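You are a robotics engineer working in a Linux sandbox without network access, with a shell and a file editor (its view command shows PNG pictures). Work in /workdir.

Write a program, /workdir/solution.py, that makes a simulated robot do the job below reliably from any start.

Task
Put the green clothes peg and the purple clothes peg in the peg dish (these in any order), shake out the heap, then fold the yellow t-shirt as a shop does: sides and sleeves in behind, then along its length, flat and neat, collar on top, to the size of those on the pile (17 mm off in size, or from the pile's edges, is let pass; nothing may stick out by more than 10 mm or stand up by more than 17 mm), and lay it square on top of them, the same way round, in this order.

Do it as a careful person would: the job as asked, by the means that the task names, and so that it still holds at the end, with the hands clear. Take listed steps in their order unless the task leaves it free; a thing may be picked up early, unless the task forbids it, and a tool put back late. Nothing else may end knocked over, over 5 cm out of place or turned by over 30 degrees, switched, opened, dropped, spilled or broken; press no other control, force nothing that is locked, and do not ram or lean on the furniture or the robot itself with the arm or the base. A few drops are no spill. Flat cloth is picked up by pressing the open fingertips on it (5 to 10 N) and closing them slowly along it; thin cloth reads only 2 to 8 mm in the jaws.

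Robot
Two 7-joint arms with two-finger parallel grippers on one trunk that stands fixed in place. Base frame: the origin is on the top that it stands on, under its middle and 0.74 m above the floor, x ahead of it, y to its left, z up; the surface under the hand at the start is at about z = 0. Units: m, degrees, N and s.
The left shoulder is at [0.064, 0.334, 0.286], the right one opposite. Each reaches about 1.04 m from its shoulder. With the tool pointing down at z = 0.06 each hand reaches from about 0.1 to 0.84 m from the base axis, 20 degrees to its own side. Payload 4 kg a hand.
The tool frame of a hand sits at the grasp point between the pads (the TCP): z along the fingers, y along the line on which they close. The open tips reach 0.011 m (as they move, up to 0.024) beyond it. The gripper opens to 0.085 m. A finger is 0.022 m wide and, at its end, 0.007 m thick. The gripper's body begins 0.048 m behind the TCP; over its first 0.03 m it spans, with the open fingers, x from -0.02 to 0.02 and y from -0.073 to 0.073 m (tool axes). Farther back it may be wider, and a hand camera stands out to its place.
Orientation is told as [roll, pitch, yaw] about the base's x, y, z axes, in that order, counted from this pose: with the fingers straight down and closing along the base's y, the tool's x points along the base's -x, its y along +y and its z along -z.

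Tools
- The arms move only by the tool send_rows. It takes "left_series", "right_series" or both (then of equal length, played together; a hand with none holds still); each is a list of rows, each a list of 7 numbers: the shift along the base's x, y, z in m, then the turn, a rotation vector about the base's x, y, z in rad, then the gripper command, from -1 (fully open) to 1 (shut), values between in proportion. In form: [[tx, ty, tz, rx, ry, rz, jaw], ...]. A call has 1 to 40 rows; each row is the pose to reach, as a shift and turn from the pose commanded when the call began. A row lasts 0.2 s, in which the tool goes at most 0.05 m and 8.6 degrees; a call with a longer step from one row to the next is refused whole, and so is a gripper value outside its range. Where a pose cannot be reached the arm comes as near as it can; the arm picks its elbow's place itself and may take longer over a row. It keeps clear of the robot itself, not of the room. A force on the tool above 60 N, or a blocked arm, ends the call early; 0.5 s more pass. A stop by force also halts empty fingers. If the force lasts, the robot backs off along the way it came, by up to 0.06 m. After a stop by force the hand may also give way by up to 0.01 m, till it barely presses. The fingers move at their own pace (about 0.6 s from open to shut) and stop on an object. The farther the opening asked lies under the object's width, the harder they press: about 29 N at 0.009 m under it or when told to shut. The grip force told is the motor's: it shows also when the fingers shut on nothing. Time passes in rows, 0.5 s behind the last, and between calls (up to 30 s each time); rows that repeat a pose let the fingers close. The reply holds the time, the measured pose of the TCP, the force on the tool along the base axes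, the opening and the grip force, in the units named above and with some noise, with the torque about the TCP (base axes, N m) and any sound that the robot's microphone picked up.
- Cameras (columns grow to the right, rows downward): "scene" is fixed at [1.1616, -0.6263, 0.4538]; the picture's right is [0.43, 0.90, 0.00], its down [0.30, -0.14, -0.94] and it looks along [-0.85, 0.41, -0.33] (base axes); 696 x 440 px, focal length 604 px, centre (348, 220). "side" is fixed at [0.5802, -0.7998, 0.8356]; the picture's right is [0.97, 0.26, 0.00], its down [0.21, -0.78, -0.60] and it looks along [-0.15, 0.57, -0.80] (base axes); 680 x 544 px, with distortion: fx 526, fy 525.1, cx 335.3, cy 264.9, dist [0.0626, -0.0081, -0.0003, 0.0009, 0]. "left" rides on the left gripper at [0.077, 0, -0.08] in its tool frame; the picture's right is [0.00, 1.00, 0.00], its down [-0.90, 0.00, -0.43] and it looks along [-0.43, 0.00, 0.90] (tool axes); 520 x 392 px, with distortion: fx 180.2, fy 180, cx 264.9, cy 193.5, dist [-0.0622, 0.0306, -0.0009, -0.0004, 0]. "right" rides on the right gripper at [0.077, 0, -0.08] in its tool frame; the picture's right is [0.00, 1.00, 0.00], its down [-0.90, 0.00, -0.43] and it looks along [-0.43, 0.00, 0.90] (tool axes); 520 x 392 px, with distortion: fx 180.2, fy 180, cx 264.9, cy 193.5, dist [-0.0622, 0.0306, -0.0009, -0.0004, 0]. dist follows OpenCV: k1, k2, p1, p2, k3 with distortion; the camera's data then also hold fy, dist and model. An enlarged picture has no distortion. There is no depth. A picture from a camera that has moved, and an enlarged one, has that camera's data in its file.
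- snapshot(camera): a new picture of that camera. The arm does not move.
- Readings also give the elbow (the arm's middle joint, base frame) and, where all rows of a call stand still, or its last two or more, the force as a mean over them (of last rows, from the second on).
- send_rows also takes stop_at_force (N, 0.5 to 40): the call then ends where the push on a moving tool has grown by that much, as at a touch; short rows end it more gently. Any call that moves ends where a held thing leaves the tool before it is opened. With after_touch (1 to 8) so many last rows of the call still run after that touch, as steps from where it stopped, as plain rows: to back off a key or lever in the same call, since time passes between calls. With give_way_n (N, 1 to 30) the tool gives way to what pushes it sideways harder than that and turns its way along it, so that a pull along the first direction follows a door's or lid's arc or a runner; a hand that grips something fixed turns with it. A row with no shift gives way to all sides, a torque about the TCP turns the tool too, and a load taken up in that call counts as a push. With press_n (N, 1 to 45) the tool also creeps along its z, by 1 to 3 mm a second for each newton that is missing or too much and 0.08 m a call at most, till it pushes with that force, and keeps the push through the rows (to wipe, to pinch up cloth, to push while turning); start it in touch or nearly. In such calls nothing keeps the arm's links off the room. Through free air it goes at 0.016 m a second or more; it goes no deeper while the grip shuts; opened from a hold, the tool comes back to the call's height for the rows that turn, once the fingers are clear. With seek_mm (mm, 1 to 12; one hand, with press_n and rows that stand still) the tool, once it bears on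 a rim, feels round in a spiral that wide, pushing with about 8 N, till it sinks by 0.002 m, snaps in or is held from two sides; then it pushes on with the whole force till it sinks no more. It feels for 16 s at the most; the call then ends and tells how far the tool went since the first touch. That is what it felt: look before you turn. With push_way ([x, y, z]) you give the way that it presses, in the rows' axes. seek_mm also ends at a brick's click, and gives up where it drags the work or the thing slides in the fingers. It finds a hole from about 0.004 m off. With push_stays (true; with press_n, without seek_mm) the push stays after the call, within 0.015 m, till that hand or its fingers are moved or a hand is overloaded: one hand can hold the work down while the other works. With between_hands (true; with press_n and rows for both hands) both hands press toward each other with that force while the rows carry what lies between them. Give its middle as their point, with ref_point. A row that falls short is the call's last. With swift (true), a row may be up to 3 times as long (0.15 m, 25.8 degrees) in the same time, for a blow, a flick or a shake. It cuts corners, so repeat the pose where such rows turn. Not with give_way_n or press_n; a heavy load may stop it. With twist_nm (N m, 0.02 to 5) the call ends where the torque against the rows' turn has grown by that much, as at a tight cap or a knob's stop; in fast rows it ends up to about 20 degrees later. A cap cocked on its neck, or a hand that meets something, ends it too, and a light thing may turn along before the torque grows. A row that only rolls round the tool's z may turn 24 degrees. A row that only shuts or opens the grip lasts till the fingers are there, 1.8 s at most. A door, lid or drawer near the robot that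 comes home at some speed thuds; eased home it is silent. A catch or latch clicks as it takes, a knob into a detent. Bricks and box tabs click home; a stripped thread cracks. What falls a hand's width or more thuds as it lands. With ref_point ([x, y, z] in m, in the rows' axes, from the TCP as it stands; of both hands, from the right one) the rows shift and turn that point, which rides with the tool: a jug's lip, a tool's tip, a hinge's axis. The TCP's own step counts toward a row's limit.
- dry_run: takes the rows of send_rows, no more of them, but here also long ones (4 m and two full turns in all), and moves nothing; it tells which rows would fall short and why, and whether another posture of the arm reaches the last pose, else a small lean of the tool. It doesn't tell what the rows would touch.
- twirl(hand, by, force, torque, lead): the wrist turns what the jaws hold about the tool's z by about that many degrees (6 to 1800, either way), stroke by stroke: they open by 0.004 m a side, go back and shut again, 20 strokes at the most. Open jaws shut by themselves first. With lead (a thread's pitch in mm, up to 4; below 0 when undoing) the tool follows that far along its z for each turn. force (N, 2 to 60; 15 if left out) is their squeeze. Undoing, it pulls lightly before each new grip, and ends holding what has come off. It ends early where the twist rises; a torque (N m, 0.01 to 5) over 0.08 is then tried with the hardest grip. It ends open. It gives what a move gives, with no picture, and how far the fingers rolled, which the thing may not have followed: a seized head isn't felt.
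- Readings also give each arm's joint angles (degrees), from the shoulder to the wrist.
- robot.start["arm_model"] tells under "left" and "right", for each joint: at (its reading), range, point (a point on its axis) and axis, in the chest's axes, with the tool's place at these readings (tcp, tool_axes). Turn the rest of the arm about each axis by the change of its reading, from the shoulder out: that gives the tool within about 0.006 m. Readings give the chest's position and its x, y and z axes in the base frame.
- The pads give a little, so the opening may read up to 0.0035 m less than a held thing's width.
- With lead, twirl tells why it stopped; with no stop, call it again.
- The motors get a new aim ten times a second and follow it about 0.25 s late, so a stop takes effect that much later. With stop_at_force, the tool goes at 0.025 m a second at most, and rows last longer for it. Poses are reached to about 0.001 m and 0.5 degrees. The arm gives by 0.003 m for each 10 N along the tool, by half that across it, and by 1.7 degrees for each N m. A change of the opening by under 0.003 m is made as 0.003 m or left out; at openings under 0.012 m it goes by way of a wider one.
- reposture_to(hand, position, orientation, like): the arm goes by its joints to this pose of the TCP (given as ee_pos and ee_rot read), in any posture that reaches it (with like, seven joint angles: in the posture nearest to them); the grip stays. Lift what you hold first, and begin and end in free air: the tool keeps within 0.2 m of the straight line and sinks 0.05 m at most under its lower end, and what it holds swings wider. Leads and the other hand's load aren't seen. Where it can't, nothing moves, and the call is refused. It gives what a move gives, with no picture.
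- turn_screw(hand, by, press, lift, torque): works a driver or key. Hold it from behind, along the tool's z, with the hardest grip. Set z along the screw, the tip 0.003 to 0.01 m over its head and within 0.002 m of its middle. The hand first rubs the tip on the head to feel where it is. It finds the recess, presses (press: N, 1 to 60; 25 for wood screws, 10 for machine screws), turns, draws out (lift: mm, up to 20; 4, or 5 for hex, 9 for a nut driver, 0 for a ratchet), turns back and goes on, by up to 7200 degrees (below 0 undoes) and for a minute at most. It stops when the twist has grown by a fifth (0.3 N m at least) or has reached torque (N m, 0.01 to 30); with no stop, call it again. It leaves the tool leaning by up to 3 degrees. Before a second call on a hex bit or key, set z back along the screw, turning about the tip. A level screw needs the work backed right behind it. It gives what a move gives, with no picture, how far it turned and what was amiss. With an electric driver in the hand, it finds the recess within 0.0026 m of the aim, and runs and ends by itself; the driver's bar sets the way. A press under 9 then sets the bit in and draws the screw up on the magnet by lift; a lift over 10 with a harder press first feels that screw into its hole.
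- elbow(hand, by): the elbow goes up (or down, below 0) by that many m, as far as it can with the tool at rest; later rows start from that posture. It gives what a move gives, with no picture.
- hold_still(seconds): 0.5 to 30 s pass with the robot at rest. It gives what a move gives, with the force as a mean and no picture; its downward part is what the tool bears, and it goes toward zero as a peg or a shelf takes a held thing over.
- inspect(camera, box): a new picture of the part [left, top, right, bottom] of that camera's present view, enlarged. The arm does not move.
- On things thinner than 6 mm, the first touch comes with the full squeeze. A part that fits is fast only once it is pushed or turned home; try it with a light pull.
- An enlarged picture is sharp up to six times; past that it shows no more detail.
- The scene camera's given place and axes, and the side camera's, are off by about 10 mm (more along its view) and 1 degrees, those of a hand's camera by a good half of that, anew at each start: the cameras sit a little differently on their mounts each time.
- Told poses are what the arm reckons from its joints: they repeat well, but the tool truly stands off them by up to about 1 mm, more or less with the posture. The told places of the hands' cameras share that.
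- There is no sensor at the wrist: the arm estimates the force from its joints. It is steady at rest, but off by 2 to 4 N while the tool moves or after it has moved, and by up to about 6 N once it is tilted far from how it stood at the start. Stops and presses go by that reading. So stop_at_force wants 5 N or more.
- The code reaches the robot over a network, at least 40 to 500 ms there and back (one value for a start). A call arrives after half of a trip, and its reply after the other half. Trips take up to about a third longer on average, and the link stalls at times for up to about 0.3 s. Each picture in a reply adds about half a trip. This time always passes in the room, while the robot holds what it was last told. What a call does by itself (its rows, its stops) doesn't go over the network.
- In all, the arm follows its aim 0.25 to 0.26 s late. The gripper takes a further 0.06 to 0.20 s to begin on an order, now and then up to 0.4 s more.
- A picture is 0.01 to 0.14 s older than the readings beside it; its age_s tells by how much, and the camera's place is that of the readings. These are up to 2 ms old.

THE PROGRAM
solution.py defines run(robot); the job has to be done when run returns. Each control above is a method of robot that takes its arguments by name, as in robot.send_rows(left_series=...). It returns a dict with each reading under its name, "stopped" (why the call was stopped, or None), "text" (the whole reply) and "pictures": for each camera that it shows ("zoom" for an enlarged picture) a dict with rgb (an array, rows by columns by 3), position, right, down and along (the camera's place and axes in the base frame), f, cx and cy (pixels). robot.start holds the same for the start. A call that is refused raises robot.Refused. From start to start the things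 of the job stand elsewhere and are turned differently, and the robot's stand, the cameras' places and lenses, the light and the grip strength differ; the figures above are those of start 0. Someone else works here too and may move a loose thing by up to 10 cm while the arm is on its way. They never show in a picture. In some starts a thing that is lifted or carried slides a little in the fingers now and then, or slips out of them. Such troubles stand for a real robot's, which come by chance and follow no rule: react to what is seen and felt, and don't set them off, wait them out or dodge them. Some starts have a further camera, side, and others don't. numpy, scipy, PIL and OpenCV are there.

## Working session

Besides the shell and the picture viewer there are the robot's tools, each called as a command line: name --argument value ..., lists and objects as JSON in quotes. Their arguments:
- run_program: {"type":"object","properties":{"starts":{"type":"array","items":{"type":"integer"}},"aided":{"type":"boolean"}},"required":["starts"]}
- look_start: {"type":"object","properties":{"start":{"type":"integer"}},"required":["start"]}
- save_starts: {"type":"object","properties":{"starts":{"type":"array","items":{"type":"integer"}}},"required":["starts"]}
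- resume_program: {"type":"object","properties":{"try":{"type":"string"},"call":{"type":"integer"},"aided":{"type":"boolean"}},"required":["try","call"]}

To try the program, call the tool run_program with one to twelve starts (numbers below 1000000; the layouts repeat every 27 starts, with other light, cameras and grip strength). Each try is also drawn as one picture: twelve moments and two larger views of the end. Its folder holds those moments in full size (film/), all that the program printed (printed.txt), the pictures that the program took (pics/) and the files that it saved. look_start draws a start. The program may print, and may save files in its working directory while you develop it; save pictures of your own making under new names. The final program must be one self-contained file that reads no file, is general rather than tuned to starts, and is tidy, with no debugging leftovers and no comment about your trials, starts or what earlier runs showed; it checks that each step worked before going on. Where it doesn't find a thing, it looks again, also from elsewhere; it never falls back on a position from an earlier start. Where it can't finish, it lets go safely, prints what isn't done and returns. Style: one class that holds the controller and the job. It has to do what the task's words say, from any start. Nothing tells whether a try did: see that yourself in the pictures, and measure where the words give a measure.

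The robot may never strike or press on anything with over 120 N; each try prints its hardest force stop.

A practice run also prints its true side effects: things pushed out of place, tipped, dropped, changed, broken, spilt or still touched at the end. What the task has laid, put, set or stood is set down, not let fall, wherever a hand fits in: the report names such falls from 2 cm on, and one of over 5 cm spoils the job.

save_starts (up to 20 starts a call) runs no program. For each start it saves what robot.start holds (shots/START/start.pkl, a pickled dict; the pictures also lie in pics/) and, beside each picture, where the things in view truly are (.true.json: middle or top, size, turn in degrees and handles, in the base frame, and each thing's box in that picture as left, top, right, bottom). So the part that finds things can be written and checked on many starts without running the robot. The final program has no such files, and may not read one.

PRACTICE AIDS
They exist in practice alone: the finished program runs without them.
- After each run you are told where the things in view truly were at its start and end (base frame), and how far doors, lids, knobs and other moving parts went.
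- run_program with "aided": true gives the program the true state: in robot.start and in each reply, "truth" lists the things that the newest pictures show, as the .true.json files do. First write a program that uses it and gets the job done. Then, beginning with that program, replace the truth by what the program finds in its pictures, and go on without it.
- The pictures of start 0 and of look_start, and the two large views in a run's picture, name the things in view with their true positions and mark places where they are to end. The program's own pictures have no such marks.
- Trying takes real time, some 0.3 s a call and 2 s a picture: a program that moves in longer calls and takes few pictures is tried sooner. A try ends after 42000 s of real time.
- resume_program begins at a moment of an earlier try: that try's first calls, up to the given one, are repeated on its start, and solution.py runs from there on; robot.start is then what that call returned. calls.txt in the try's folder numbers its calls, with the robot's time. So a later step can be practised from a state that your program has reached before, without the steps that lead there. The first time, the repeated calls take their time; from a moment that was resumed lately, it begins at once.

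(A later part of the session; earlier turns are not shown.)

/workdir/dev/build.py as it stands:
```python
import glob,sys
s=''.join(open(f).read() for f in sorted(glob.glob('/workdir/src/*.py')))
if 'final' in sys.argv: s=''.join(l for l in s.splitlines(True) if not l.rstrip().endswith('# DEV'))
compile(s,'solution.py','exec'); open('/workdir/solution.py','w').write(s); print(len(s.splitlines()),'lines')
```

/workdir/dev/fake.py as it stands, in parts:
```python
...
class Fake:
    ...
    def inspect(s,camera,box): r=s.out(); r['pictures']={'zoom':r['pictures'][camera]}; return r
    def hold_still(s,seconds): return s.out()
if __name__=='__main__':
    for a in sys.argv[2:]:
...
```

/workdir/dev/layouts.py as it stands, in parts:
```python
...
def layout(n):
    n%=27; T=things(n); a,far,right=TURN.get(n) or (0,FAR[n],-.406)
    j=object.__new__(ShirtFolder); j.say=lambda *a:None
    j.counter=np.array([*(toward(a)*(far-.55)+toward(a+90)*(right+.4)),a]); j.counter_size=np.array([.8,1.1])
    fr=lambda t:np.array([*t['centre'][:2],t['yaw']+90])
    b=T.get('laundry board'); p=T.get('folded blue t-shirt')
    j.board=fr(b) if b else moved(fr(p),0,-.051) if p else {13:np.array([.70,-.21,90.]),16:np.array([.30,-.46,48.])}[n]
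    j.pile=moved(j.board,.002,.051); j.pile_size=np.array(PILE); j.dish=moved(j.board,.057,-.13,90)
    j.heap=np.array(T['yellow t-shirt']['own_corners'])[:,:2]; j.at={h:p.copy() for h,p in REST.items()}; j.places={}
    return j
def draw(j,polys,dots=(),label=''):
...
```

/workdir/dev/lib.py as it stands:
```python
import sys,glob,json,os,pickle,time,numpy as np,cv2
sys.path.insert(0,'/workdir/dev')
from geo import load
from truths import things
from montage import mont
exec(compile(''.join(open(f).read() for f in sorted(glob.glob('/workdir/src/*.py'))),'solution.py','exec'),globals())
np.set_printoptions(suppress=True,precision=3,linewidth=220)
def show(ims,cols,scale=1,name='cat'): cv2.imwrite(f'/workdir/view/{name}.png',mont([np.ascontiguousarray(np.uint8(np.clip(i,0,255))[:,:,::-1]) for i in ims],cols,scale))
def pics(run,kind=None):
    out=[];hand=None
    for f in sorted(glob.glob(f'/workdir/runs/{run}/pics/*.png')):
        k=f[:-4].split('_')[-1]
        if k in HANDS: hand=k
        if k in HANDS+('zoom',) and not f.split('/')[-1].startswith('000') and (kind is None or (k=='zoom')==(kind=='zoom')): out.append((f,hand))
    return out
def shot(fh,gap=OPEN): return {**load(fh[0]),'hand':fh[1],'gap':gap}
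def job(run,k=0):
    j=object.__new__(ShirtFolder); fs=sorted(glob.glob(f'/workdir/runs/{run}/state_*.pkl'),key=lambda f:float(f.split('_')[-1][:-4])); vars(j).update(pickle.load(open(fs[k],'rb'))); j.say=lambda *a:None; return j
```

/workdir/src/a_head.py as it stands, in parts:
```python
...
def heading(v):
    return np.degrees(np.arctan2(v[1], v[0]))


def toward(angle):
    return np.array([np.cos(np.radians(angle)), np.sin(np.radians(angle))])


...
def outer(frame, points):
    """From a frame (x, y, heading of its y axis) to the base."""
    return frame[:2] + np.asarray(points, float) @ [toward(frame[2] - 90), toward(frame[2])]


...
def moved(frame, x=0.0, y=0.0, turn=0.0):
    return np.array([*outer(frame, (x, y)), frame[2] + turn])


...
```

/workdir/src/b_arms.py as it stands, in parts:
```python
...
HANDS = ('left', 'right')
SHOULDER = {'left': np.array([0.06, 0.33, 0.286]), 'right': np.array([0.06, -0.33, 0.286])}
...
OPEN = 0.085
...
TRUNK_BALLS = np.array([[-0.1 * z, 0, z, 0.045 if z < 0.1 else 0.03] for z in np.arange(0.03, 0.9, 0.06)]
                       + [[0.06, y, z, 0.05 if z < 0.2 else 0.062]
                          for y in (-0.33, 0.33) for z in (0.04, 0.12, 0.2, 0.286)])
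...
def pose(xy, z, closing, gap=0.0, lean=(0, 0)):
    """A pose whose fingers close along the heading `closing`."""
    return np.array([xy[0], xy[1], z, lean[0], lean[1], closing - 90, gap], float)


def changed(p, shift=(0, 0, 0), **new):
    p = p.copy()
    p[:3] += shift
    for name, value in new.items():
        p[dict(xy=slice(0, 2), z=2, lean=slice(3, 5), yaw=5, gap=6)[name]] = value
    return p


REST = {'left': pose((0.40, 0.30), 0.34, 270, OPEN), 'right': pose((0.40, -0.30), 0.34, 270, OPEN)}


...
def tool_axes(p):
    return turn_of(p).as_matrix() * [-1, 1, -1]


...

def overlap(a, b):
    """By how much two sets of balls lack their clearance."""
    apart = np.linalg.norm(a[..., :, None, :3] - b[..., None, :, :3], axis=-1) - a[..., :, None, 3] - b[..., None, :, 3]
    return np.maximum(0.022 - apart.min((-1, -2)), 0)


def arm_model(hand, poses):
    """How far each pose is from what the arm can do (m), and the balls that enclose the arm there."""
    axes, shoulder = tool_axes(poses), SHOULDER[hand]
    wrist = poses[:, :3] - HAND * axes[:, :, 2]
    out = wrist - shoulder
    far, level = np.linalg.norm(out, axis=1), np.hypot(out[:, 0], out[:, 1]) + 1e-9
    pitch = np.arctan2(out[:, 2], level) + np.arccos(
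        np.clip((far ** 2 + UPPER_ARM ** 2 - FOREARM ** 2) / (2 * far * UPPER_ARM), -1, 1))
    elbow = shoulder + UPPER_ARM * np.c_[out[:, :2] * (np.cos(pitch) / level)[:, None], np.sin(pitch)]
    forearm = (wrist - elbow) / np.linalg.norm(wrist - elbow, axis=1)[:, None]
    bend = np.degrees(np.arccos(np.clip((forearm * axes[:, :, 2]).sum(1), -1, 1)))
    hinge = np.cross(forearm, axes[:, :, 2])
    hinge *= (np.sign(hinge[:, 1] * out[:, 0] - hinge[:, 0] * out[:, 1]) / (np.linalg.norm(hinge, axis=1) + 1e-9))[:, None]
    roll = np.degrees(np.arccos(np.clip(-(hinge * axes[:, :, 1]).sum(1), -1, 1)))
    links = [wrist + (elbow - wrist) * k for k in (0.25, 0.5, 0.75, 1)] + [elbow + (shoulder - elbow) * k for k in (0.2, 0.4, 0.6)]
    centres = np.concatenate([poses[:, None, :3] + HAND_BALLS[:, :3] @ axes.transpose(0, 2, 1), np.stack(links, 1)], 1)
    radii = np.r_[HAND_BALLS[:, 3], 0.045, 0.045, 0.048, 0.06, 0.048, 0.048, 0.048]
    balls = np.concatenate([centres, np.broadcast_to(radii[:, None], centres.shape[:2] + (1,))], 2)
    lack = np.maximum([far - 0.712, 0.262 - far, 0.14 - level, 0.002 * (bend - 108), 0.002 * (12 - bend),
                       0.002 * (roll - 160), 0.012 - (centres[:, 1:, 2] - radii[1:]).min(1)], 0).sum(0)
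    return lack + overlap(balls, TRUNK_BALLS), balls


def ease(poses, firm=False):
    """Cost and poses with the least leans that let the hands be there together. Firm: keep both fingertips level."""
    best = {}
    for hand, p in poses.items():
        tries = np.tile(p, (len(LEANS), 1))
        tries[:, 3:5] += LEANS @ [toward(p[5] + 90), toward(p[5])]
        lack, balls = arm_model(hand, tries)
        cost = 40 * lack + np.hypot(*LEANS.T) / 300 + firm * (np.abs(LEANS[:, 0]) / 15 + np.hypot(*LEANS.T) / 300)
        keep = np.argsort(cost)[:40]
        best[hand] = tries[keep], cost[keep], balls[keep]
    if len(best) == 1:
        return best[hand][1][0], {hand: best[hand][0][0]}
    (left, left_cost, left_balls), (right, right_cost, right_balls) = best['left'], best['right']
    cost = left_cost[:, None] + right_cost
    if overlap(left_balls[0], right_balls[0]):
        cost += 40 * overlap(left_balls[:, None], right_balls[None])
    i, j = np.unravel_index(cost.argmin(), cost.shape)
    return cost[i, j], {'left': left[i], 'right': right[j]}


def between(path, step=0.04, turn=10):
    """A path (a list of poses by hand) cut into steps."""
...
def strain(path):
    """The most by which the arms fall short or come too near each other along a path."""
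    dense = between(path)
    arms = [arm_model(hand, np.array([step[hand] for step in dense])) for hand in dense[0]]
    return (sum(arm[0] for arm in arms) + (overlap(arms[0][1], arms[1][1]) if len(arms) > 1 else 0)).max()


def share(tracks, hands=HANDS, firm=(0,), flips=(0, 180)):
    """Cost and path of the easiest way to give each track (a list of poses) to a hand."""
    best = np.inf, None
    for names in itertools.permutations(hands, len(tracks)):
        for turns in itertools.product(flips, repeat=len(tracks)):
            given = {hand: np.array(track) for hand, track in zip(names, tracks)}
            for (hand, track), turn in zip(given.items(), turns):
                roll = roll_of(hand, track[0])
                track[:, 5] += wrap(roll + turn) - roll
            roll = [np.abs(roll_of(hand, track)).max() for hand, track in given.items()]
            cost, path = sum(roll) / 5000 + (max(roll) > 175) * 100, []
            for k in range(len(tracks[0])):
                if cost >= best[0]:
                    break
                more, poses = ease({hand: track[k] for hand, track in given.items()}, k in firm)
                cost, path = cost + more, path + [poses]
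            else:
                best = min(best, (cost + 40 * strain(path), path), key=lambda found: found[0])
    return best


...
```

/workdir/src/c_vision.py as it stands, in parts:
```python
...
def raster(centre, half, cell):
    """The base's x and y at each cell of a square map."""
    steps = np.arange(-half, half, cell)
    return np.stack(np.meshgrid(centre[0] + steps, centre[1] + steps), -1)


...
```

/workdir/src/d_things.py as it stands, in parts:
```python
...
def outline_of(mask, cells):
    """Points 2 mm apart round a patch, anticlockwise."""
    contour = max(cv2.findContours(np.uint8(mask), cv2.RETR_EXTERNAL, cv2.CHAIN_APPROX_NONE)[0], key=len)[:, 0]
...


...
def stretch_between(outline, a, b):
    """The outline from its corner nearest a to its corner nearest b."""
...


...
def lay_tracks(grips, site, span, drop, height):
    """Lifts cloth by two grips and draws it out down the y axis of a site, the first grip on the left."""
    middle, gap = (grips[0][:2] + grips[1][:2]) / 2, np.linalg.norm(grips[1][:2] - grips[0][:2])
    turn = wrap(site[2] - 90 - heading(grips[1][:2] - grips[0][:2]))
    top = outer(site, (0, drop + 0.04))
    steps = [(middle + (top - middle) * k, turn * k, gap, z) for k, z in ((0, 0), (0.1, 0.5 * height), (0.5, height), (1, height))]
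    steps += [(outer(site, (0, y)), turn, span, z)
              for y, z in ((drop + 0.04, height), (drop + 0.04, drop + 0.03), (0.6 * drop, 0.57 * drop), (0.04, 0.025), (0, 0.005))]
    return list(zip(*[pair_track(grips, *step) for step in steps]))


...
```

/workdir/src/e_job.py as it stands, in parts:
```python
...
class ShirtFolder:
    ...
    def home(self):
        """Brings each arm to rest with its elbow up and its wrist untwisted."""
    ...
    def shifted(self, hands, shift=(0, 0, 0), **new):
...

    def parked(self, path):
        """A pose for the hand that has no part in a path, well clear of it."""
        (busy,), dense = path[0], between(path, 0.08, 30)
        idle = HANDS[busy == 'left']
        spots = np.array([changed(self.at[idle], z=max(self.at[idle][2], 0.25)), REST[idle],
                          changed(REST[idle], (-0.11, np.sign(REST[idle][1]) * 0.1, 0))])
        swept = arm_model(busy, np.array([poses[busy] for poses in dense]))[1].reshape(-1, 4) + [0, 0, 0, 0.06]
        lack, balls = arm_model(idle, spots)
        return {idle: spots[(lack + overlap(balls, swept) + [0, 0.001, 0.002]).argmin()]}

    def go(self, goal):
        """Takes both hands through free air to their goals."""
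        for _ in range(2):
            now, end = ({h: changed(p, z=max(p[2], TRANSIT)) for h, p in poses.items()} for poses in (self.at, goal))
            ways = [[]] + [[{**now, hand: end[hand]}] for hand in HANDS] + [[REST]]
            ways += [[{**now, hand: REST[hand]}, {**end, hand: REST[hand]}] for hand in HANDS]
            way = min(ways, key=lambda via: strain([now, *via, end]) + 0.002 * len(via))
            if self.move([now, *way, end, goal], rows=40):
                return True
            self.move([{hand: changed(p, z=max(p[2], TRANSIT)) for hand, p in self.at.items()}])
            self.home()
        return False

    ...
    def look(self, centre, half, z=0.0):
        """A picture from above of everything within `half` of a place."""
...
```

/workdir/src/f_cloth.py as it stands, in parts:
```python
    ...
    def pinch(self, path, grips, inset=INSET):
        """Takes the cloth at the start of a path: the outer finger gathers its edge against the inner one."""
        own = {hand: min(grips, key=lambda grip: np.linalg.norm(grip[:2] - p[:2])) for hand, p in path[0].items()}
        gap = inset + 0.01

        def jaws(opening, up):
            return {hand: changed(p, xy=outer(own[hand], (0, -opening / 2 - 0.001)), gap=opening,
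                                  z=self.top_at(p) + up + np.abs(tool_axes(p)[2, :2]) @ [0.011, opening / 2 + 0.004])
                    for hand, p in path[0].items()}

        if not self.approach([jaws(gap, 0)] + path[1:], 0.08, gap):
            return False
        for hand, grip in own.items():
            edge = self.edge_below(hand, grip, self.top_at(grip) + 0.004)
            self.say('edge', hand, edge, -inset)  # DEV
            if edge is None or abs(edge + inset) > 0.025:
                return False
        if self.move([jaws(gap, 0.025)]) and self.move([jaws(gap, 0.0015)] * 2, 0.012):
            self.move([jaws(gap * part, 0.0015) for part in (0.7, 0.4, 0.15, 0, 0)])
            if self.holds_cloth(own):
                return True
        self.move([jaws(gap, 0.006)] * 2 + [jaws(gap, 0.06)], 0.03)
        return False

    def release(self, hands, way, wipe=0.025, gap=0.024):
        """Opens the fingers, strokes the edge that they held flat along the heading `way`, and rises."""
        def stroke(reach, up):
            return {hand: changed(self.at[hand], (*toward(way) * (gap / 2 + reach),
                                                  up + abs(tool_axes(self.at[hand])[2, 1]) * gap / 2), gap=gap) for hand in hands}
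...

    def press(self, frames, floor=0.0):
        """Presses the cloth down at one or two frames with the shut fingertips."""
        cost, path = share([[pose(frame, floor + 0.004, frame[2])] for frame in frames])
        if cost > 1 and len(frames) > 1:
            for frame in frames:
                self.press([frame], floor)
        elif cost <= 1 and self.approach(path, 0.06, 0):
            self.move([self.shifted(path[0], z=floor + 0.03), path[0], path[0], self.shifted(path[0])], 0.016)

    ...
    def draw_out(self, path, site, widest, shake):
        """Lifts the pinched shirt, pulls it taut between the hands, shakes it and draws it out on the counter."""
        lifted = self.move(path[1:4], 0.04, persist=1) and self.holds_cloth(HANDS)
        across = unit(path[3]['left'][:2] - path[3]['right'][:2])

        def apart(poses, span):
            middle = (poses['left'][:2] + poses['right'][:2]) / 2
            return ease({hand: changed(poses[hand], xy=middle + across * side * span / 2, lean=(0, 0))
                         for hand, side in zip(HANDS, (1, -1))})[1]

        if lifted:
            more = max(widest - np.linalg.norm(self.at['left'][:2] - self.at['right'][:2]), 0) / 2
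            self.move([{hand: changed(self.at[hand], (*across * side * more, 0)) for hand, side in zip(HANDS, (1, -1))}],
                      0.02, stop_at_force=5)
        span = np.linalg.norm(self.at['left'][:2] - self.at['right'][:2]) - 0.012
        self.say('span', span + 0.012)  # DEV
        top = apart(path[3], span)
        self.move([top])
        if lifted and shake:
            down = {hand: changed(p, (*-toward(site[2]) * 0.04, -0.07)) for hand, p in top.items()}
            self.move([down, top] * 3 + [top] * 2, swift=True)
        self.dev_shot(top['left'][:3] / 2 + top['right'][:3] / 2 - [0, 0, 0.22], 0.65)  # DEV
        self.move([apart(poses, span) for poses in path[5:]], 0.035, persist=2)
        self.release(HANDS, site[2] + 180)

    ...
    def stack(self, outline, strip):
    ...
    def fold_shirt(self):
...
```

```bash
cd /workdir; cat > dev/mock.py <<'E'
"""whole cloth flow on a kinematic stand-in with ideal outlines"""
from layouts import *
from fake import Fake
import io
HEAP=np.array([(-.014,-.02),(0.01,-.022),(.03,.0),(.04,-.07),(.12,-.075),(.16,-.06),(.17,-.012),(.218,-.01),(.214,.03),(.20,.07),(.16,.06),(.12,.11),(.06,.09),(.01,.04),(-.012,.02),(-.014,-.02)])
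def clipx(P,lo,hi): return np.c_[np.clip(P[:,0],lo,hi),P[:,1]]
def ol(P):
    cells=raster(P.mean(0),.45,.001); m=np.zeros(cells.shape[:2],'u1'); cv2.fillPoly(m,[np.int32((P-cells[0,0])*1000)],1); return outline_of(m>0,cells)
class Mock(ShirtFolder):
    def dev_start(s): s.variant=0; s.notes=[]; s.polys=[]; s.worst=0
    def say(s,*a): s.notes.append(a)
    def say_move(s,hands,short,n): pass
    def move(s,path,*a,**k):
        full=[dict(s.at)]
        for p in path: full.append({**full[-1],**p})
        e=strain(full)
        if e>0.012:
            import inspect; s.notes.append(('STRAIN',inspect.stack()[1].function,round(e,3)))
        return super().move(path,*a,**k)
    def keep(s): pass
    def dev_shot(s,*a): pass
    def dev_frame(s,*a): pass
    def find(s,*a): pass
    def picture(s,*a): pass
    def holds_cloth(s,h): return True
    def pinch(s,path,grips,inset=INSET): s.inset=inset; s.grips=grips; return super().pinch(path,grips,inset)
    def edge_below(s,*a): return -s.inset
    def see_shirt(s,half,z=0): s.look(s.places['yellow'],half); o=ol(s.P); s.polys.append(s.P); return o,(stretch_between(o,*s.hem) if s.hem is not None else None),s.up
    def draw_out(s,path,site,widest,shake):
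        super().draw_out(path,site,widest,shake)
        if shake: s.P=outer(site,DRAPED); s.hem=outer(site,[(.17,.32),(-.17,.32)]); s.up=bool(np.linalg.norm(s.grips[0][:2])>np.linalg.norm(s.grips[1][:2]))
        else: s.F=moved(site,0,-INSET); s.P=outer(s.F,SHIRT); s.hem=None; s.up=False; s.n=0
    def fetch(s,o,goal):
        p=s.places['yellow']; super().fetch(o,goal); d=(s.places['yellow']-p)*2; k=np.linalg.norm(s.P-s.grips[0][:2],axis=1)<.05; s.P=s.P+d*k[:,None]
    def fold(s,*a):
        r=super().fold(*a); s.n+=1
        s.P=outer(s.F,[clipx(SHIRT,-.092,1),clipx(SHIRT,-.092,.092),np.array([(-.092,0),(-.05,-.013),(.05,-.013),(.092,0),(.092,.21),(-.092,.21)])][s.n-1]); return r
def work(n):
    j=layout(n); m=Mock(Fake(n%27)); m.variant=n//27
    for k in('counter','counter_size','board','pile','pile_size','dish'): setattr(m,k,getattr(j,k))
    C,D=j.heap[2:]; m.P=outer(np.array([*D,heading(C-D)+90]),HEAP); m.hem=None; m.up=False; m.places={'yellow':(C+D)/2}; t=time.time()
    m.home()
    try: m.fold_shirt(); end='ok'
    except RuntimeError as e: end=str(e)
    out=[]
    for a in m.notes:
        if a[0]=='sites': out.append('S'+str([(float(c),int(s[2])) for c,s in a[1][:3]]))
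        if a[0]=='lay': out.append('lay %.1f A%s'%(a[1],None if a[3] is None else int(a[3][2])))
        if a[0] in('fold','fetch'): out.append('%s %.1f'%a[:2])
        if a[0]=='packet': out.append('Z %.1f'%a[3])
        if a[0] in('STRAIN','REFUSED'): out.append('%s!%s'%a[1:3])
    print(n,int(j.counter[2]),end,'%.0fs'%(time.time()-t),'T%.0f'%m.robot.t,' | '.join(out),flush=True)
    cols=[(255,0,0),(255,160,0),(255,255,0),(0,255,0),(0,255,255),(255,0,255)]
    return draw(j,[(p,cols[min(i,5)]) for i,p in enumerate(m.polys)],[],str(n))
if __name__=='__main__':
    from multiprocessing import Pool
    ns=[int(a) for a in sys.argv[1:]] or range(27)
    show(Pool(2).map(work,ns,1),min(7,len(ns)),0.9 if len(ns)>6 else 1.3)
E
time python3 dev/mock.py 10 0 4 7
```

```text
10 0 ok 34s T174 S[(2.04, 45), (2.4, 75), (2.49, -120)] | lay 0.9 A15 | release!0.051 | go!0.038 | lay 3.1 A60 | release!0.018 | go!0.012 | fold 0.7 | go!0.013 | go!0.042 | fold 0.1 | release!0.013 | fold 0.9 | go!0.047 | pinch!0.036 | pinch!0.03 | pinch!0.028 | Z 0.5 | release!0.048 | go!0.048
0 -45 ok 56s T176 S[(0.97, -30), (1.09, -75), (1.13, 0)] | lay 1.4 A-105 | go!0.03 | pinch!0.023 | pinch!0.02 | pinch!0.02 | draw_out!0.03 | draw_out!0.03 | release!0.024 | go!0.035 | lay 1.6 A-30 | release!0.05 | go!0.019 | fold 0.1 | go!0.028 | pinch!0.018 | go!0.017 | fold 0.0 | release!0.027 | go!0.044 | fold 0.4 | Z 0.4 | go!0.013
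7 0 ok 25s T175 S[(2.81, 30), (3.93, 45), (6.11, 150)] | lay 1.2 A0 | release!0.02 | lay 3.9 A30 | draw_out!0.019 | fold 0.1 | fold 0.0 | fold 1.3 | fold!0.02 | release!0.018 | Z 0.4
4 45 ok 55s T209 S[(2.86, -75), (3.22, 135), (3.23, -45)] | lay 3.8 A-15 | fetch 0.4 | release!0.017 | lay 1.0 A-15 | release!0.059 | go!0.037 | lay 3.6 A-45 | release!0.036 | fold 1.0 | release!0.013 | fold 0.8 | go!0.024 | pinch!0.024 | release!0.045 | go!0.045 | fold 0.5 | release!0.056 | go!0.056 | Z 1.0 | go!0.012 | go!0.023 | go!0.015
real	1m30.210s
user	2m33.021s
sys	0m16.522s
```

```bash
cd /workdir; sed -i "s/k=(A\['left'\]\[0\]+A\['right'\]\[0\]+o).argmax()/q=(A['left'][0]+A['right'][0]+o).argmax()/; s/%(k,len(D),A\['left'\]\[0\]\[k\]\*1e3,A\['right'\]\[0\]\[k\]\*1e3,o\[k\]\*1e3)/%(q,len(D),A['left'][0][q]*1e3,A['right'][0][q]*1e3,o[q]*1e3)/; s/D\[k\])/D[q])/" dev/mock.py; time V=1 python3 dev/mock.py 10 0 4 7
```

```text
('STRAIN', 'release', '5/10 l51 r0 o0') {'left': array([  0.115,   0.352,   0.025, -29.279,  -6.539, 192.589,   0.024]), 'right': array([  0.236,  -0.1  ,   0.025,   0.   ,   0.   , 192.589,   0.024])}
('STRAIN', 'release', '5/8 l18 r0 o0') {'left': array([  0.07 ,   0.001,   0.026,  -8.194,  -2.205, 150.064,   0.024]), 'right': array([  0.329,  -0.148,   0.025,   0.   ,   0.   , 330.101,   0.024])}
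('STRAIN', 'go', '7/28 l0 r0 o37') {'left': array([  0.422,   0.211,   0.276,  -9.169,   5.296, 222.346,   0.042]), 'right': array([  0.349,   0.136,   0.199,   2.118,   3.668, 222.346,   0.025])}
('STRAIN', 'pinch', '2/3 l0 r30 o0') {'left': array([  0.357,   0.334,   0.025,   0.   ,   0.   , 149.859,   0.048]), 'right': array([  0.474,   0.264,   0.028, -15.566,   9.038, 149.859,   0.048])}
('STRAIN', 'pinch', '0/3 l0 r30 o0') {'left': array([  0.357,   0.334,   0.025,   0.   ,   0.   , 149.859,   0.048]), 'right': array([  0.474,   0.264,   0.028, -15.566,   9.038, 149.859,   0.048])}
('STRAIN', 'pinch', '0/6 l0 r28 o0') {'left': array([  0.357,   0.334,   0.002,   0.   ,   0.   , 149.859,   0.048]), 'right': array([  0.474,   0.264,   0.005, -15.566,   9.038, 149.859,   0.048])}
('STRAIN', 'release', '5/8 l36 r0 o0') {'left': array([ 0.585, -0.255,  0.084,  6.104, -5.894,  1.   ,  0.03 ]), 'right': array([  0.29 ,  -0.4  ,   0.34 ,   0.   ,   0.   , 180.   ,   0.085])}
10 0 ok 37s T177 S[(2.04, 45), (2.4, 75), (2.49, -120)] | lay 0.9 A15 | release!5/10 l51 r0 o0 | lay 3.1 A60 | release!5/8 l18 r0 o0 | fold 0.7 | go!7/28 l0 r0 o37 | fold 0.1 | fold 0.9 | pinch!2/3 l0 r30 o0 | pinch!0/3 l0 r30 o0 | pinch!0/6 l0 r28 o0 | Z 0.5 | release!5/8 l36 r0 o0
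('STRAIN', 'pinch', '2/3 l0 r20 o0') {'left': array([  0.606,  -0.105,   0.026,  -0.862,  -5.938, 261.735,   0.038]), 'right': array([  0.82 ,  -0.135,   0.031,   5.175,  35.626, 261.735,   0.038])}
('STRAIN', 'pinch', '0/3 l0 r20 o0') {'left': array([  0.606,  -0.105,   0.026,  -0.862,  -5.938, 261.735,   0.038]), 'right': array([  0.82 ,  -0.135,   0.031,   5.175,  35.626, 261.735,   0.038])}
('STRAIN', 'pinch', '0/6 l0 r20 o0') {'left': array([  0.606,  -0.105,   0.003,  -0.862,  -5.938, 261.735,   0.038]), 'right': array([  0.82 ,  -0.135,   0.008,   5.175,  35.626, 261.735,   0.038])}
('STRAIN', 'draw_out', '4/5 l0 r30 o0') {'left': array([  0.143,  -0.142,   0.42 ,   4.215,  -7.365, 254.783,   0.   ]), 'right': array([  0.607,  -0.267,   0.42 ,   0.   ,   0.   , 254.783,   0.   ])}
('STRAIN', 'draw_out', '0/2 l0 r30 o0') {'left': array([  0.143,  -0.142,   0.42 ,   4.215,  -7.365, 254.783,   0.   ]), 'right': array([  0.607,  -0.267,   0.42 ,   0.   ,   0.   , 254.783,   0.   ])}
('STRAIN', 'release', '5/8 l3 r16 o0') {'left': array([  0.248,   0.225,   0.026,  -5.79 ,   1.575, 254.783,   0.024]), 'right': array([  0.7  ,   0.104,   0.026,   7.365,   4.215, 254.783,   0.024])}
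('STRAIN', 'release', '4/8 l32 r17 o0') {'left': array([  0.236,   0.278,   0.006,  -8.197,  -2.194, 239.983,   0.024]), 'right': array([  0.086,   0.018,   0.005,   0.   ,   0.   , 239.896,   0.024])}
0 -45 ok 59s T181 S[(0.97, -30), (1.09, -75), (1.13, 0)] | lay 1.4 A-105 | pinch!2/3 l0 r20 o0 | pinch!0/3 l0 r20 o0 | pinch!0/6 l0 r20 o0 | draw_out!4/5 l0 r30 o0 | draw_out!0/2 l0 r30 o0 | release!5/8 l3 r16 o0 | lay 1.6 A-30 | release!4/8 l32 r17 o0 | fold 0.1 | fold 0.0 | fold 0.4 | Z 0.4
('STRAIN', 'release', '4/8 l20 r0 o0') {'left': array([  0.175,   0.414,   0.007, -12.505, -11.472, 177.533,   0.024]), 'right': array([  0.175,  -0.054,   0.005,   0.   ,   0.   , 357.533,   0.024])}
('STRAIN', 'draw_out', '16/21 l19 r0 o0') {'left': array([  0.128,   0.237,   0.078,  -5.103,  17.838, 120.   ,   0.   ]), 'right': array([  0.278,  -0.023,   0.078,   0.   ,   0.   , 300.   ,   0.   ])}
('STRAIN', 'fold', '2/8 l20 r0 o0') {'left': array([  0.2  ,   0.183,   0.1  ,   9.537,   5.481, 119.887,   0.   ]), 'right': array([  0.267,   0.065,   0.1  ,  -8.341,  12.507, 119.887,   0.   ])}
('STRAIN', 'release', '4/8 l18 r0 o0') {'left': array([  0.074,   0.111,   0.024,  37.581,   0.838, 119.887,   0.024]), 'right': array([  0.141,  -0.007,   0.019,   2.601,   1.495, 119.887,   0.024])}
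7 0 ok 24s T175 S[(2.81, 30), (3.93, 45), (6.11, 150)] | lay 1.2 A0 | release!4/8 l20 r0 o0 | lay 3.9 A30 | draw_out!16/21 l19 r0 o0 | fold 0.1 | fold 0.0 | fold 1.3 | fold!2/8 l20 r0 o0 | release!4/8 l18 r0 o0 | Z 0.4
('STRAIN', 'release', '5/8 l33 r25 o0') {'left': array([  0.136,   0.35 ,   0.027, -26.18 ,  -5.882, 166.097,   0.024]), 'right': array([  0.015,  -0.102,   0.027, -14.532,  -8.765, 166.097,   0.024])}
('STRAIN', 'release', '4/8 l19 r16 o0') {'left': array([  0.18 ,   0.361,   0.009, -21.205,   4.282, 224.894,   0.024]), 'right': array([ -0.031,   0.15 ,   0.006,  -8.485,   0.016, 224.894,   0.024])}
('STRAIN', 'release', '5/9 l0 r29 o0') {'left': array([  0.359,   0.078,   0.032, -10.627, -10.586, 134.891,   0.024]), 'right': array([  0.092,   0.234,   0.031,   2.141,  10.603, 314.891,   0.024])}
('STRAIN', 'release', '5/8 l32 r17 o0') {'left': array([  0.132,   0.293,   0.042, -27.574,   2.159, 224.921,   0.024]), 'right': array([  0.037,   0.196,   0.039,   2.118,  -2.124, 224.921,   0.024])}
4 45 ok 56s T217 S[(2.86, -75), (3.22, 135), (3.23, -45)] | lay 3.8 A-15 | fetch 0.4 | lay 1.0 A-15 | release!5/8 l33 r25 o0 | lay 3.6 A-45 | release!4/8 l19 r16 o0 | fold 1.0 | fold 0.8 | release!5/9 l0 r29 o0 | fold 0.5 | release!5/8 l32 r17 o0 | Z 1.0
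real	1m33.316s
user	2m37.405s
sys	0m17.027s
```

```bash
cd /workdir; python3 - <<'E'
s=open('src/b_arms.py').read()
old=s[s.index("    lack = np.maximum([far - 0.712"):s.index("def ease(")]
s=s.replace(old,"""    lack = np.array([far - 0.714, 0.26 - far, 0.138 - level, 0.002 * (bend - 108), 0.002 * (12 - bend),
                     0.002 * (roll - 160), 0.012 - (centres[:, 1:, 2] - radii[1:]).min(1)])
    return shortfall(lack).sum(0) + overlap(balls, TRUNK_BALLS), balls


""")
s=s.replace("def overlap(a, b):",'''def shortfall(lack):
    """What is lacking, and a little for coming close to lacking something."""
    return np.maximum(lack, 0) + 0.06 * np.clip(lack + 0.02, 0, 0.02)


def overlap(a, b):''').replace("return np.maximum(0.022 - apart.min((-1, -2)), 0)","return shortfall(0.02 - apart.min((-1, -2)))")
open('src/b_arms.py','w').write(s)
s=open('src/f_cloth.py').read()
a=s.index("        def stroke(reach, up):"); b=s.index("    def press(")
s=s[:a]+'''        path = [ease(self.shifted(hands, (*toward(way) * (gap / 2 + reach), up), gap=gap))[1]
                for reach, up in ((0, 0), (wipe, 0), (wipe + 0.005, 0.02), (wipe + 0.005, 0.08))]
        for poses in path:
            for p in poses.values():
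                p[2] += abs(tool_axes(p)[2, 1]) * gap / 2
        self.move(path[:1] + path, 0.024, persist=1)

'''+s[b:]
s=s.replace('''                    for hand, p in path[0].items()}

        if not self.approach''','''                    for hand, p in start.items()}

        if not self.approach''')
s=s.replace('''        gap = inset + 0.01

''','''        gap = inset + 0.01
        start = ease({hand: changed(p, xy=outer(own[hand], (0, -gap / 3)), lean=(0, 0)) for hand, p in path[0].items()}, True)[1]

''')
open('src/f_cloth.py','w').write(s)
s=open('src/d_things.py').read()
s=s.replace("(0.04, 0.025), (0, 0.005))]","(0.04, 0.025), (0, 0.005), (-0.035, 0.005))]")
open('src/d_things.py','w').write(s)
s=open('src/f_cloth.py').read()
s=s.replace("for poses in path[5:]], 0.035","for poses in path[5:-1]], 0.035")
open('src/f_cloth.py','w').write(s)
E
time python3 dev/mock.py > /tmp/mock.txt; sort -n /tmp/mock.txt
```

```text
Still running in the background as job /tmp/bash_jobs.1000/c794ac659b14 (pid 3937).
```

```bash
cat /tmp/bash_jobs.1000/c794ac659b14/stdout /tmp/bash_jobs.1000/c794ac659b14/stderr
```

```text
0 -45 ok 64s T181 S[(1.48, -75), (1.52, -30), (1.62, -15)] | lay 1.3 A-105 | draw_out!4/5 l0 r30 o0 | draw_out!0/2 l0 r30 o0 | lay 2.3 A-90 | fold 0.1 | fold 0.4 | fold 0.6 | Z 0.5
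1 0 ok 36s T161 S[(2.38, 45), (3.4, 30), (4.36, 60)] | lay 1.5 A0 | lay 4.1 A45 | fold 0.6 | go!6/33 l0 r0 o31 | fold 0.2 | fold 0.9 | Z 0.4
2 -45 ok 62s T186 S[(3.2, -45), (3.21, 30), (3.5, -30)] | lay 2.4 A-150 | lay 4.9 A-45 | fold 0.2 | fold 0.6 | go!8/33 l0 r0 o26 | fold 1.0 | release!5/14 l0 r0 o82 | Z 0.7
3 0 ok 32s T171 S[(2.17, 45), (4.54, 60), (5.13, -150)] | lay 1.7 A0 | lay 3.6 A45 | fold 0.5 | go!6/33 l0 r0 o37 | fold 0.2 | fold 0.7 | Z 0.4
4 45 ok 64s T204 S[(3.06, -60), (3.64, -45), (3.76, -75)] | lay 4.3 A-15 | fetch 0.3 | lay 1.5 A-15 | lay 3.8 A-60 | fold 0.5 | fold 1.5 | fold 0.7 | Z 1.0 | go!32/36 l0 r0 o24
5 45 ok 54s T189 S[(1.77, -75), (1.82, 90), (1.83, -90)] | lay 1.5 A-75 | draw_out!4/5 l57 r1 o0 | draw_out!0/2 l57 r1 o0 | draw_out!11/18 l0 r21 o0 | lay 2.5 A-90 | fold 0.2 | fold 0.3 | fold 0.5 | Z 0.8
6 0 ok 36s T168 S[(4.42, 90), (4.49, 165), (4.77, 45)] | lay 1.9 A-180 | lay 5.5 A165 | fold 0.1 | fold 1.2 | fold 0.6 | Z 0.4
7 0 ok 27s T179 S[(3.41, 30), (4.98, 45), (5.38, 90)] | lay 1.5 A0 | lay 4.8 A30 | draw_out!14/20 l19 r0 o0 | fold 0.3 | fold 0.2 | fold 0.9 | Z 0.4
8 45 ok 76s T194 S[(2.51, -30), (2.85, -45), (2.9, 135)] | lay 4.4 A-30 | fetch 0.1 | lay 1.5 A-30 | lay 3.2 A-30 | fold 1.0 | fold 0.3 | fold 0.7 | Z 1.2
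9 0 ok 31s T182 S[(2.9, 45), (5.48, 165), (6.08, 105)] | lay 2.0 A0 | lay 4.5 A45 | fold 0.7 | go!8/34 l0 r0 o41 | fold 0.2 | fold 1.2 | Z 0.4
10 0 ok 42s T193 S[(2.53, 75), (2.58, 45), (3.06, -120)] | lay 1.7 A75 | draw_out!4/5 l12 r32 o0 | draw_out!0/2 l12 r32 o0 | draw_out!11/18 l24 r0 o0 | lay 3.5 A75 | fold 1.2 | fold 0.2 | fold 0.6 | Z 0.5
11 0 ok 33s T170 S[(1.96, 45), (2.36, 30), (3.61, 60)] | lay 1.4 A15 | lay 3.0 A45 | fold 0.4 | go!8/27 l0 r0 o50 | fold 0.2 | fold 0.7 | Z 0.5
12 0 ok 35s T179 S[(1.92, 45), (2.72, 60), (2.87, 90)] | lay 1.5 A-60 | lay 3.0 A45 | fold 0.4 | go!6/33 l0 r0 o47 | fold 0.2 | fold 0.7 | Z 0.5
13 0 ok 46s T170 S[(1.9, 90), (1.9, 75), (1.98, 15)] | lay 1.2 A75 | draw_out!4/5 l0 r73 o0 | draw_out!0/3 l0 r73 o0 | lay 2.7 A-45 | fold 0.4 | fold 0.5 | fold 0.6 | Z 0.8
14 45 ok 39s T193 S[(2.48, -60), (2.78, 135), (3.12, -75)] | lay 1.5 A-60 | lay 3.2 A-60 | fold 0.4 | fold 1.0 | fold 0.7 | Z 0.7
15 -45 ok 68s T164 S[(1.67, -15), (1.8, -45), (1.84, 0)] | lay 2.4 A-120 | lay 2.5 A-135 | fold 0.0 | fold 0.1 | fold 0.6 | Z 0.5
16 -45 ok 48s T168 S[(1.23, -15), (1.41, -75), (1.5, 75)] | lay 0.8 A-15 | lay 2.1 A-15 | fold 0.1 | fold 0.1 | fold 0.6 | Z 0.3
17 0 ok 43s T189 S[(2.43, 90), (2.46, 45), (2.54, 75)] | lay 1.2 A75 | draw_out!4/5 l5 r51 o0 | draw_out!0/2 l5 r51 o0 | draw_out!11/18 l26 r0 o0 | lay 3.3 A90 | fold 0.6 | fold 0.2 | fold 0.7 | Z 0.6
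18 0 ok 39s T175 S[(1.92, 45), (2.85, 90), (2.96, 75)] | lay 1.5 A15 | lay 3.0 A45 | fold 0.4 | go!6/33 l0 r0 o47 | fold 0.2 | fold 0.7 | Z 0.5
19 -45 ok 42s T174 S[(1.89, 15), (2.18, -45), (2.2, 30)] | lay 1.3 A45 | draw_out!4/5 l0 r43 o0 | draw_out!0/3 l0 r43 o0 | lay 2.7 A15 | fold 0.1 | fold 0.6 | fold 0.7 | Z 0.6
20 -45 ok 45s T161 S[(1.74, -15), (2.02, -45), (2.03, -30)] | lay 1.3 A30 | lay 2.6 A-15 | fold 0.2 | fold 0.3 | fold 0.9 | Z 0.3
21 0 ok 34s T170 S[(3.59, 30), (3.86, 15), (4.93, -75)] | lay 1.8 A0 | lay 5.0 A15 | fold 0.5 | fold 0.0 | fold 0.8 | Z 0.4
22 0 ok 45s T175 S[(2.01, 45), (2.07, 90), (2.31, 75)] | lay 1.1 A30 | lay 3.1 A45 | fold 0.4 | go!6/33 l0 r0 o47 | fold 0.2 | fold 0.7 | Z 0.6
23 0 ok 40s T181 S[(3.83, 45), (4.93, 30), (5.24, 165)] | lay 1.8 A0 | lay 6.5 A30 | draw_out!14/20 l26 r0 o0 | fold 0.4 | fold 0.2 | fold 1.5 | fold!2/8 l18 r0 o1 | Z 0.4
24 45 ok 68s T214 S[(1.66, 75), (1.76, -75), (1.78, -30)] | lay 2.6 A60 | fetch 0.2 | lay 0.7 A60 | lay 2.5 A-75 | fold 0.1 | fold 0.3 | fold 0.6 | Z 0.8
25 0 ok 39s T169 S[(2.55, 45), (2.93, 30), (4.63, 60)] | lay 1.5 A0 | lay 3.9 A30 | fold 0.2 | fold 0.2 | fold 0.8 | Z 0.4
26 0 ok 31s T175 S[(4.21, 30), (4.73, 45), (6.19, 150)] | lay 1.8 A0 | lay 6.3 A30 | draw_out!14/21 l22 r0 o0 | fold 0.4 | fold 0.3 | fold 1.4 | Z 0.6

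real	10m18.187s
user	17m57.902s
sys	2m10.456s
```

View /workdir/view/cat.png

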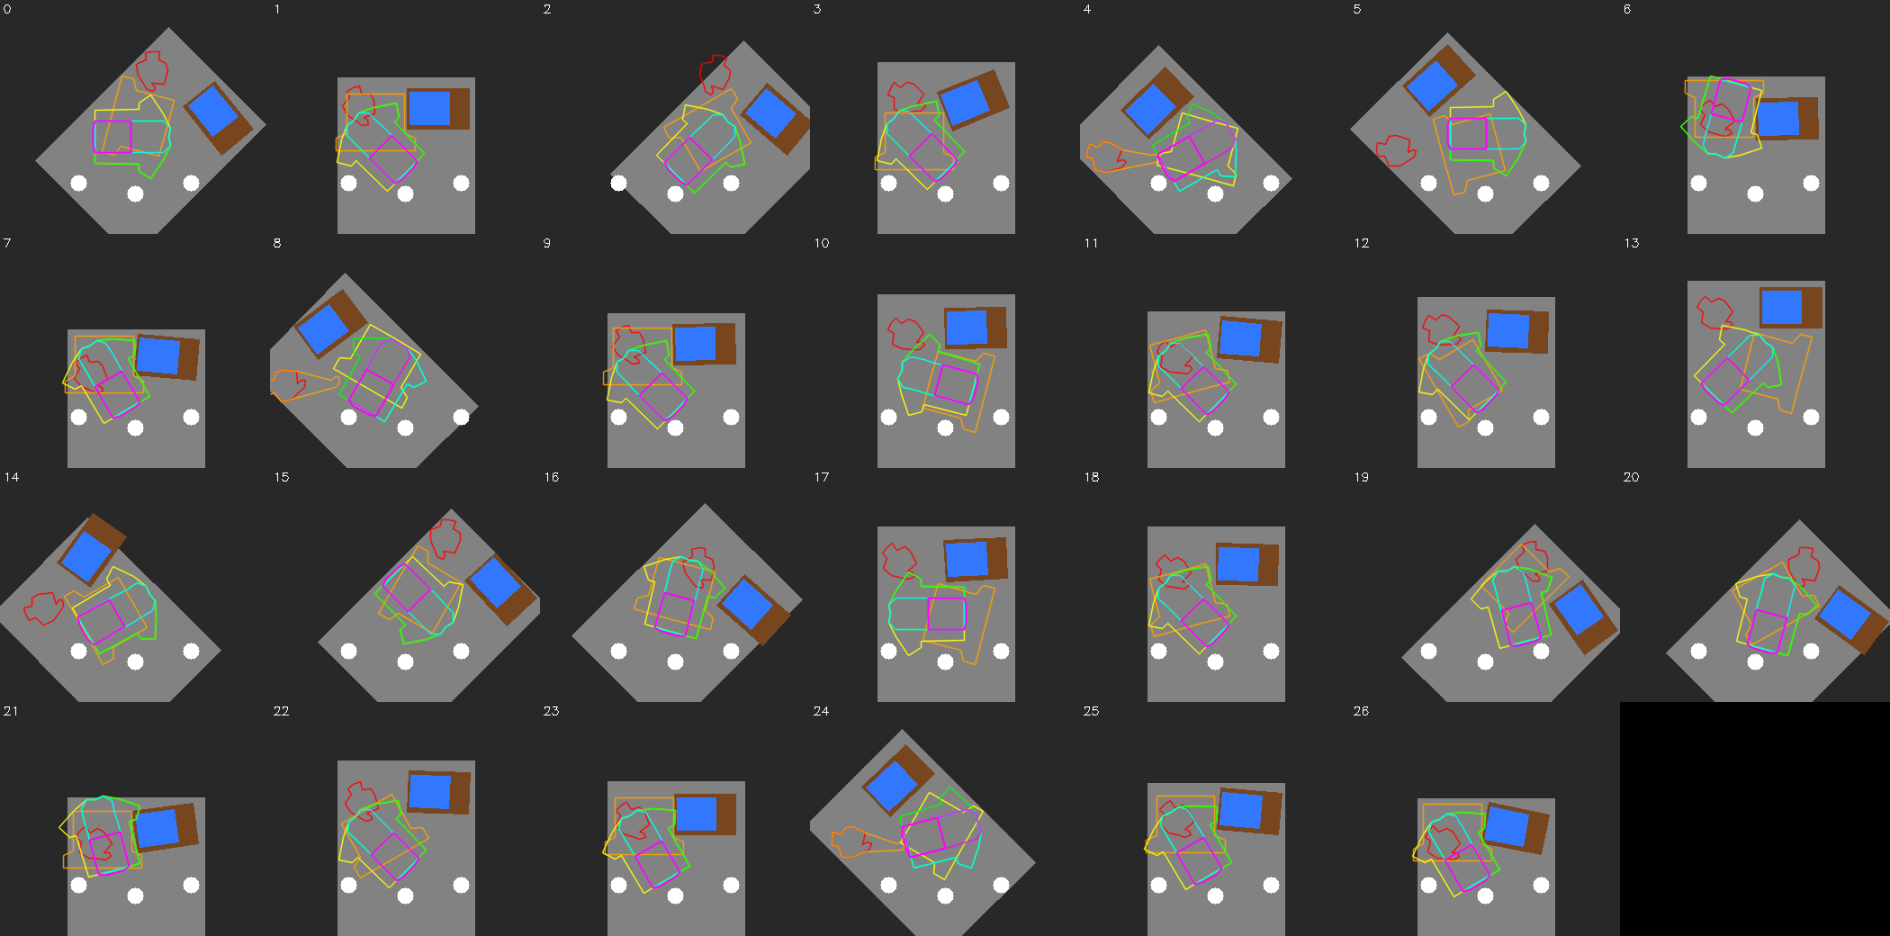

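```bash
cd /workdir; python3 - <<'E'
s=open('src/f_cloth.py').read()
a=s.index("            more = max(widest"); b=s.index("        span = np.linalg.norm(self.at['left'][:2] - self.at['right'][:2]) - 0.012")
s=s[:a]+"            self.move([apart(path[3], widest)], 0.02, stop_at_force=5)\n"+s[b:]
a=s.index("        path = [ease(self.shifted(hands, (*toward(way)"); b=s.index("        for poses in path:\n            for p in poses.values():")
s=s[:a]+'''        path = [self.shifted(hands, gap=gap)]
        for reach, up in (gap / 2, 0), (wipe, 0), (0.005, 0.02), (0, 0.06):
            path.append(ease({hand: changed(p, (*toward(way) * reach, up)) for hand, p in path[-1].items()})[1])
'''+s[b:]
s=s.replace("self.move(path[:1] + path, 0.024, persist=1)","self.move(path[1:2] + path[1:], 0.024, persist=1)")
open('src/f_cloth.py','w').write(s)
s=open('src/e_job.py').read()
a=s.index("            ways = [[]] +"); b=s.index("            way = min(ways")
s=s[:a]+'''            clear = {hand: changed(p, xy=REST[hand][:2], z=0.25, lean=(0, 0)) for hand, p in now.items()}
            ways = [[], [REST], [clear], [clear, REST]]
            for hand in HANDS:
                ways += [[{**now, hand: end[hand]}], [{**now, hand: clear[hand]}, {**end, hand: REST[hand]}]]
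'''+s[b:]
open('src/e_job.py','w').write(s)
E
time python3 dev/mock.py 22 2 13 11; python3 dev/build.py
```

```text
22 0 ok 49s T172 S[(2.01, 45), (2.07, 90), (2.31, 75)] | lay 1.1 A30 | lay 3.1 A45 | fold 0.4 | go!6/28 l0 r0 o48 | fold 0.2 | fold 0.7 | Z 0.6
2 -45 ok 62s T182 S[(3.2, -45), (3.21, 30), (3.5, -30)] | lay 2.4 A-150 | lay 4.9 A-45 | fold 0.2 | fold 0.6 | go!6/28 l0 r0 o49 | fold 1.0 | Z 0.7
11 0 ok 40s T169 S[(1.96, 45), (2.36, 30), (3.61, 60)] | lay 1.4 A15 | lay 3.0 A45 | fold 0.4 | go!8/27 l0 r0 o50 | fold 0.2 | fold 0.7 | Z 0.5
13 0 ok 54s T169 S[(1.9, 90), (1.9, 75), (1.98, 15)] | lay 1.2 A75 | lay 2.7 A-45 | fold 0.4 | fold 0.5 | fold 0.6 | Z 0.8
1298 lines
real	1m43.346s
user	3m2.436s
sys	0m20.078s
```

```bash
cd /workdir; time V=1 python3 dev/mock.py 22 2; python3 - <<'E'
import sys; sys.path.insert(0,'/workdir/dev')
E
grep -n "" solution.py | sed -n '1,5p'; wc -l src/*
```

```text
('STRAIN', 'go', '6/28 l0 r0 o48') {'left': array([  0.421,   0.188,   0.25 ,  -7.955,   7.955, 225.002,   0.024]), 'right': array([  0.375,   0.161,   0.168,   6.364,   6.364, 225.002,   0.   ])}
22 0 ok 48s T172 S[(2.01, 45), (2.07, 90), (2.31, 75)] | lay 1.1 A30 | lay 3.1 A45 | fold 0.4 | go!6/28 l0 r0 o48 | fold 0.2 | fold 0.7 | Z 0.6
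('STRAIN', 'go', '6/28 l0 r0 o49') {'left': array([  0.344,  -0.186,   0.187,   6.476,  -6.501, 145.505,   0.02 ]), 'right': array([  0.392,  -0.202,   0.271,  -8.126,  -8.096, 145.505,   0.038])}
2 -45 ok 64s T182 S[(3.2, -45), (3.21, 30), (3.5, -30)] | lay 2.4 A-150 | lay 4.9 A-45 | fold 0.2 | fold 0.6 | go!6/28 l0 r0 o49 | fold 1.0 | Z 0.7
1:"""Puts two pegs in their dish, spreads a heaped t-shirt, folds it and lays it on the pile."""
2:import itertools
3:import re
4:
5:import cv2
   58 src/a_head.py
  178 src/b_arms.py
  186 src/c_vision.py
  186 src/d_things.py
  334 src/e_job.py
  295 src/f_cloth.py
   37 src/y_dev.py
   24 src/z_run.py
 1298 total
real	1m4.347s
user	1m40.329s
sys	0m11.357s
```

```bash
cd /workdir; python3 - <<'E'
s=open('src/e_job.py').read()
s=s.replace("clear = {hand: changed(p, xy=REST[hand][:2], z=0.25, lean=(0, 0)) for hand, p in now.items()}","clear = {hand: changed(p, xy=ASIDE[hand][:2], z=0.25, lean=(0, 0)) for hand, p in now.items()}")
s=s.replace("{**end, hand: REST[hand]}]]","{**end, hand: ASIDE[hand]}]]")
s=s.replace("""REST[idle],
                          changed(REST[idle], (-0.11, np.sign(REST[idle][1]) * 0.1, 0))])""","REST[idle], ASIDE[idle]])")
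s=s.replace("(busy,), dense = path[0], between(path, 0.08, 30)\n        idle = HANDS[busy == 'left']","busy, = path[0]\n        idle, dense = HANDS[busy == 'left'], between([{busy: self.at[busy]}] + path, 0.08, 30)")
open('src/e_job.py','w').write(s)
s=open('src/b_arms.py').read()
s=s.replace("REST = {'left': pose((0.40, 0.30), 0.34, 270, OPEN), 'right': pose((0.40, -0.30), 0.34, 270, OPEN)}","REST = {'left': pose((0.40, 0.30), 0.34, 270, OPEN), 'right': pose((0.40, -0.30), 0.34, 270, OPEN)}\nASIDE = {'left': changed(REST['left'], xy=(0.30, 0.42)), 'right': changed(REST['right'], xy=(0.30, -0.42))}")
s=s.replace("            cost, path = sum(roll) / 5000 + (max(roll) > 175) * 100, []","            far = sum(np.linalg.norm(track[0, :3] - SHOULDER[hand]) for hand, track in given.items())\n            cost, path = sum(roll) / 5000 + (max(roll) > 175) * 100 + far / 5 * (len(tracks) == 1), []")
open('src/b_arms.py','w').write(s)
E
time V=1 python3 dev/mock.py 22 2; python3 dev/build.py
```

```text
('STRAIN', 'go', '3/43 l0 r0 o27') {'left': array([  0.219,   0.012,   0.157, -10.77 ,  10.77 , 135.   ,   0.   ]), 'right': array([  0.108,   0.034,   0.14 ,   0.   ,   0.   , 315.   ,   0.   ])}
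22 0 ok 53s T174 S[(2.09, 45), (2.17, 90), (2.41, 75)] | lay 1.1 A30 | lay 3.2 A45 | fold 0.4 | fold 0.2 | fold 0.7 | Z 0.7 | go!3/43 l0 r0 o27
2 -45 ok 74s T180 S[(3.28, -45), (3.29, 30), (3.57, -30)] | lay 2.4 A-150 | lay 4.9 A-45 | fold 0.2 | fold 0.6 | fold 1.0 | Z 0.8
1299 lines
real	1m14.789s
user	1m44.503s
sys	0m11.841s
```

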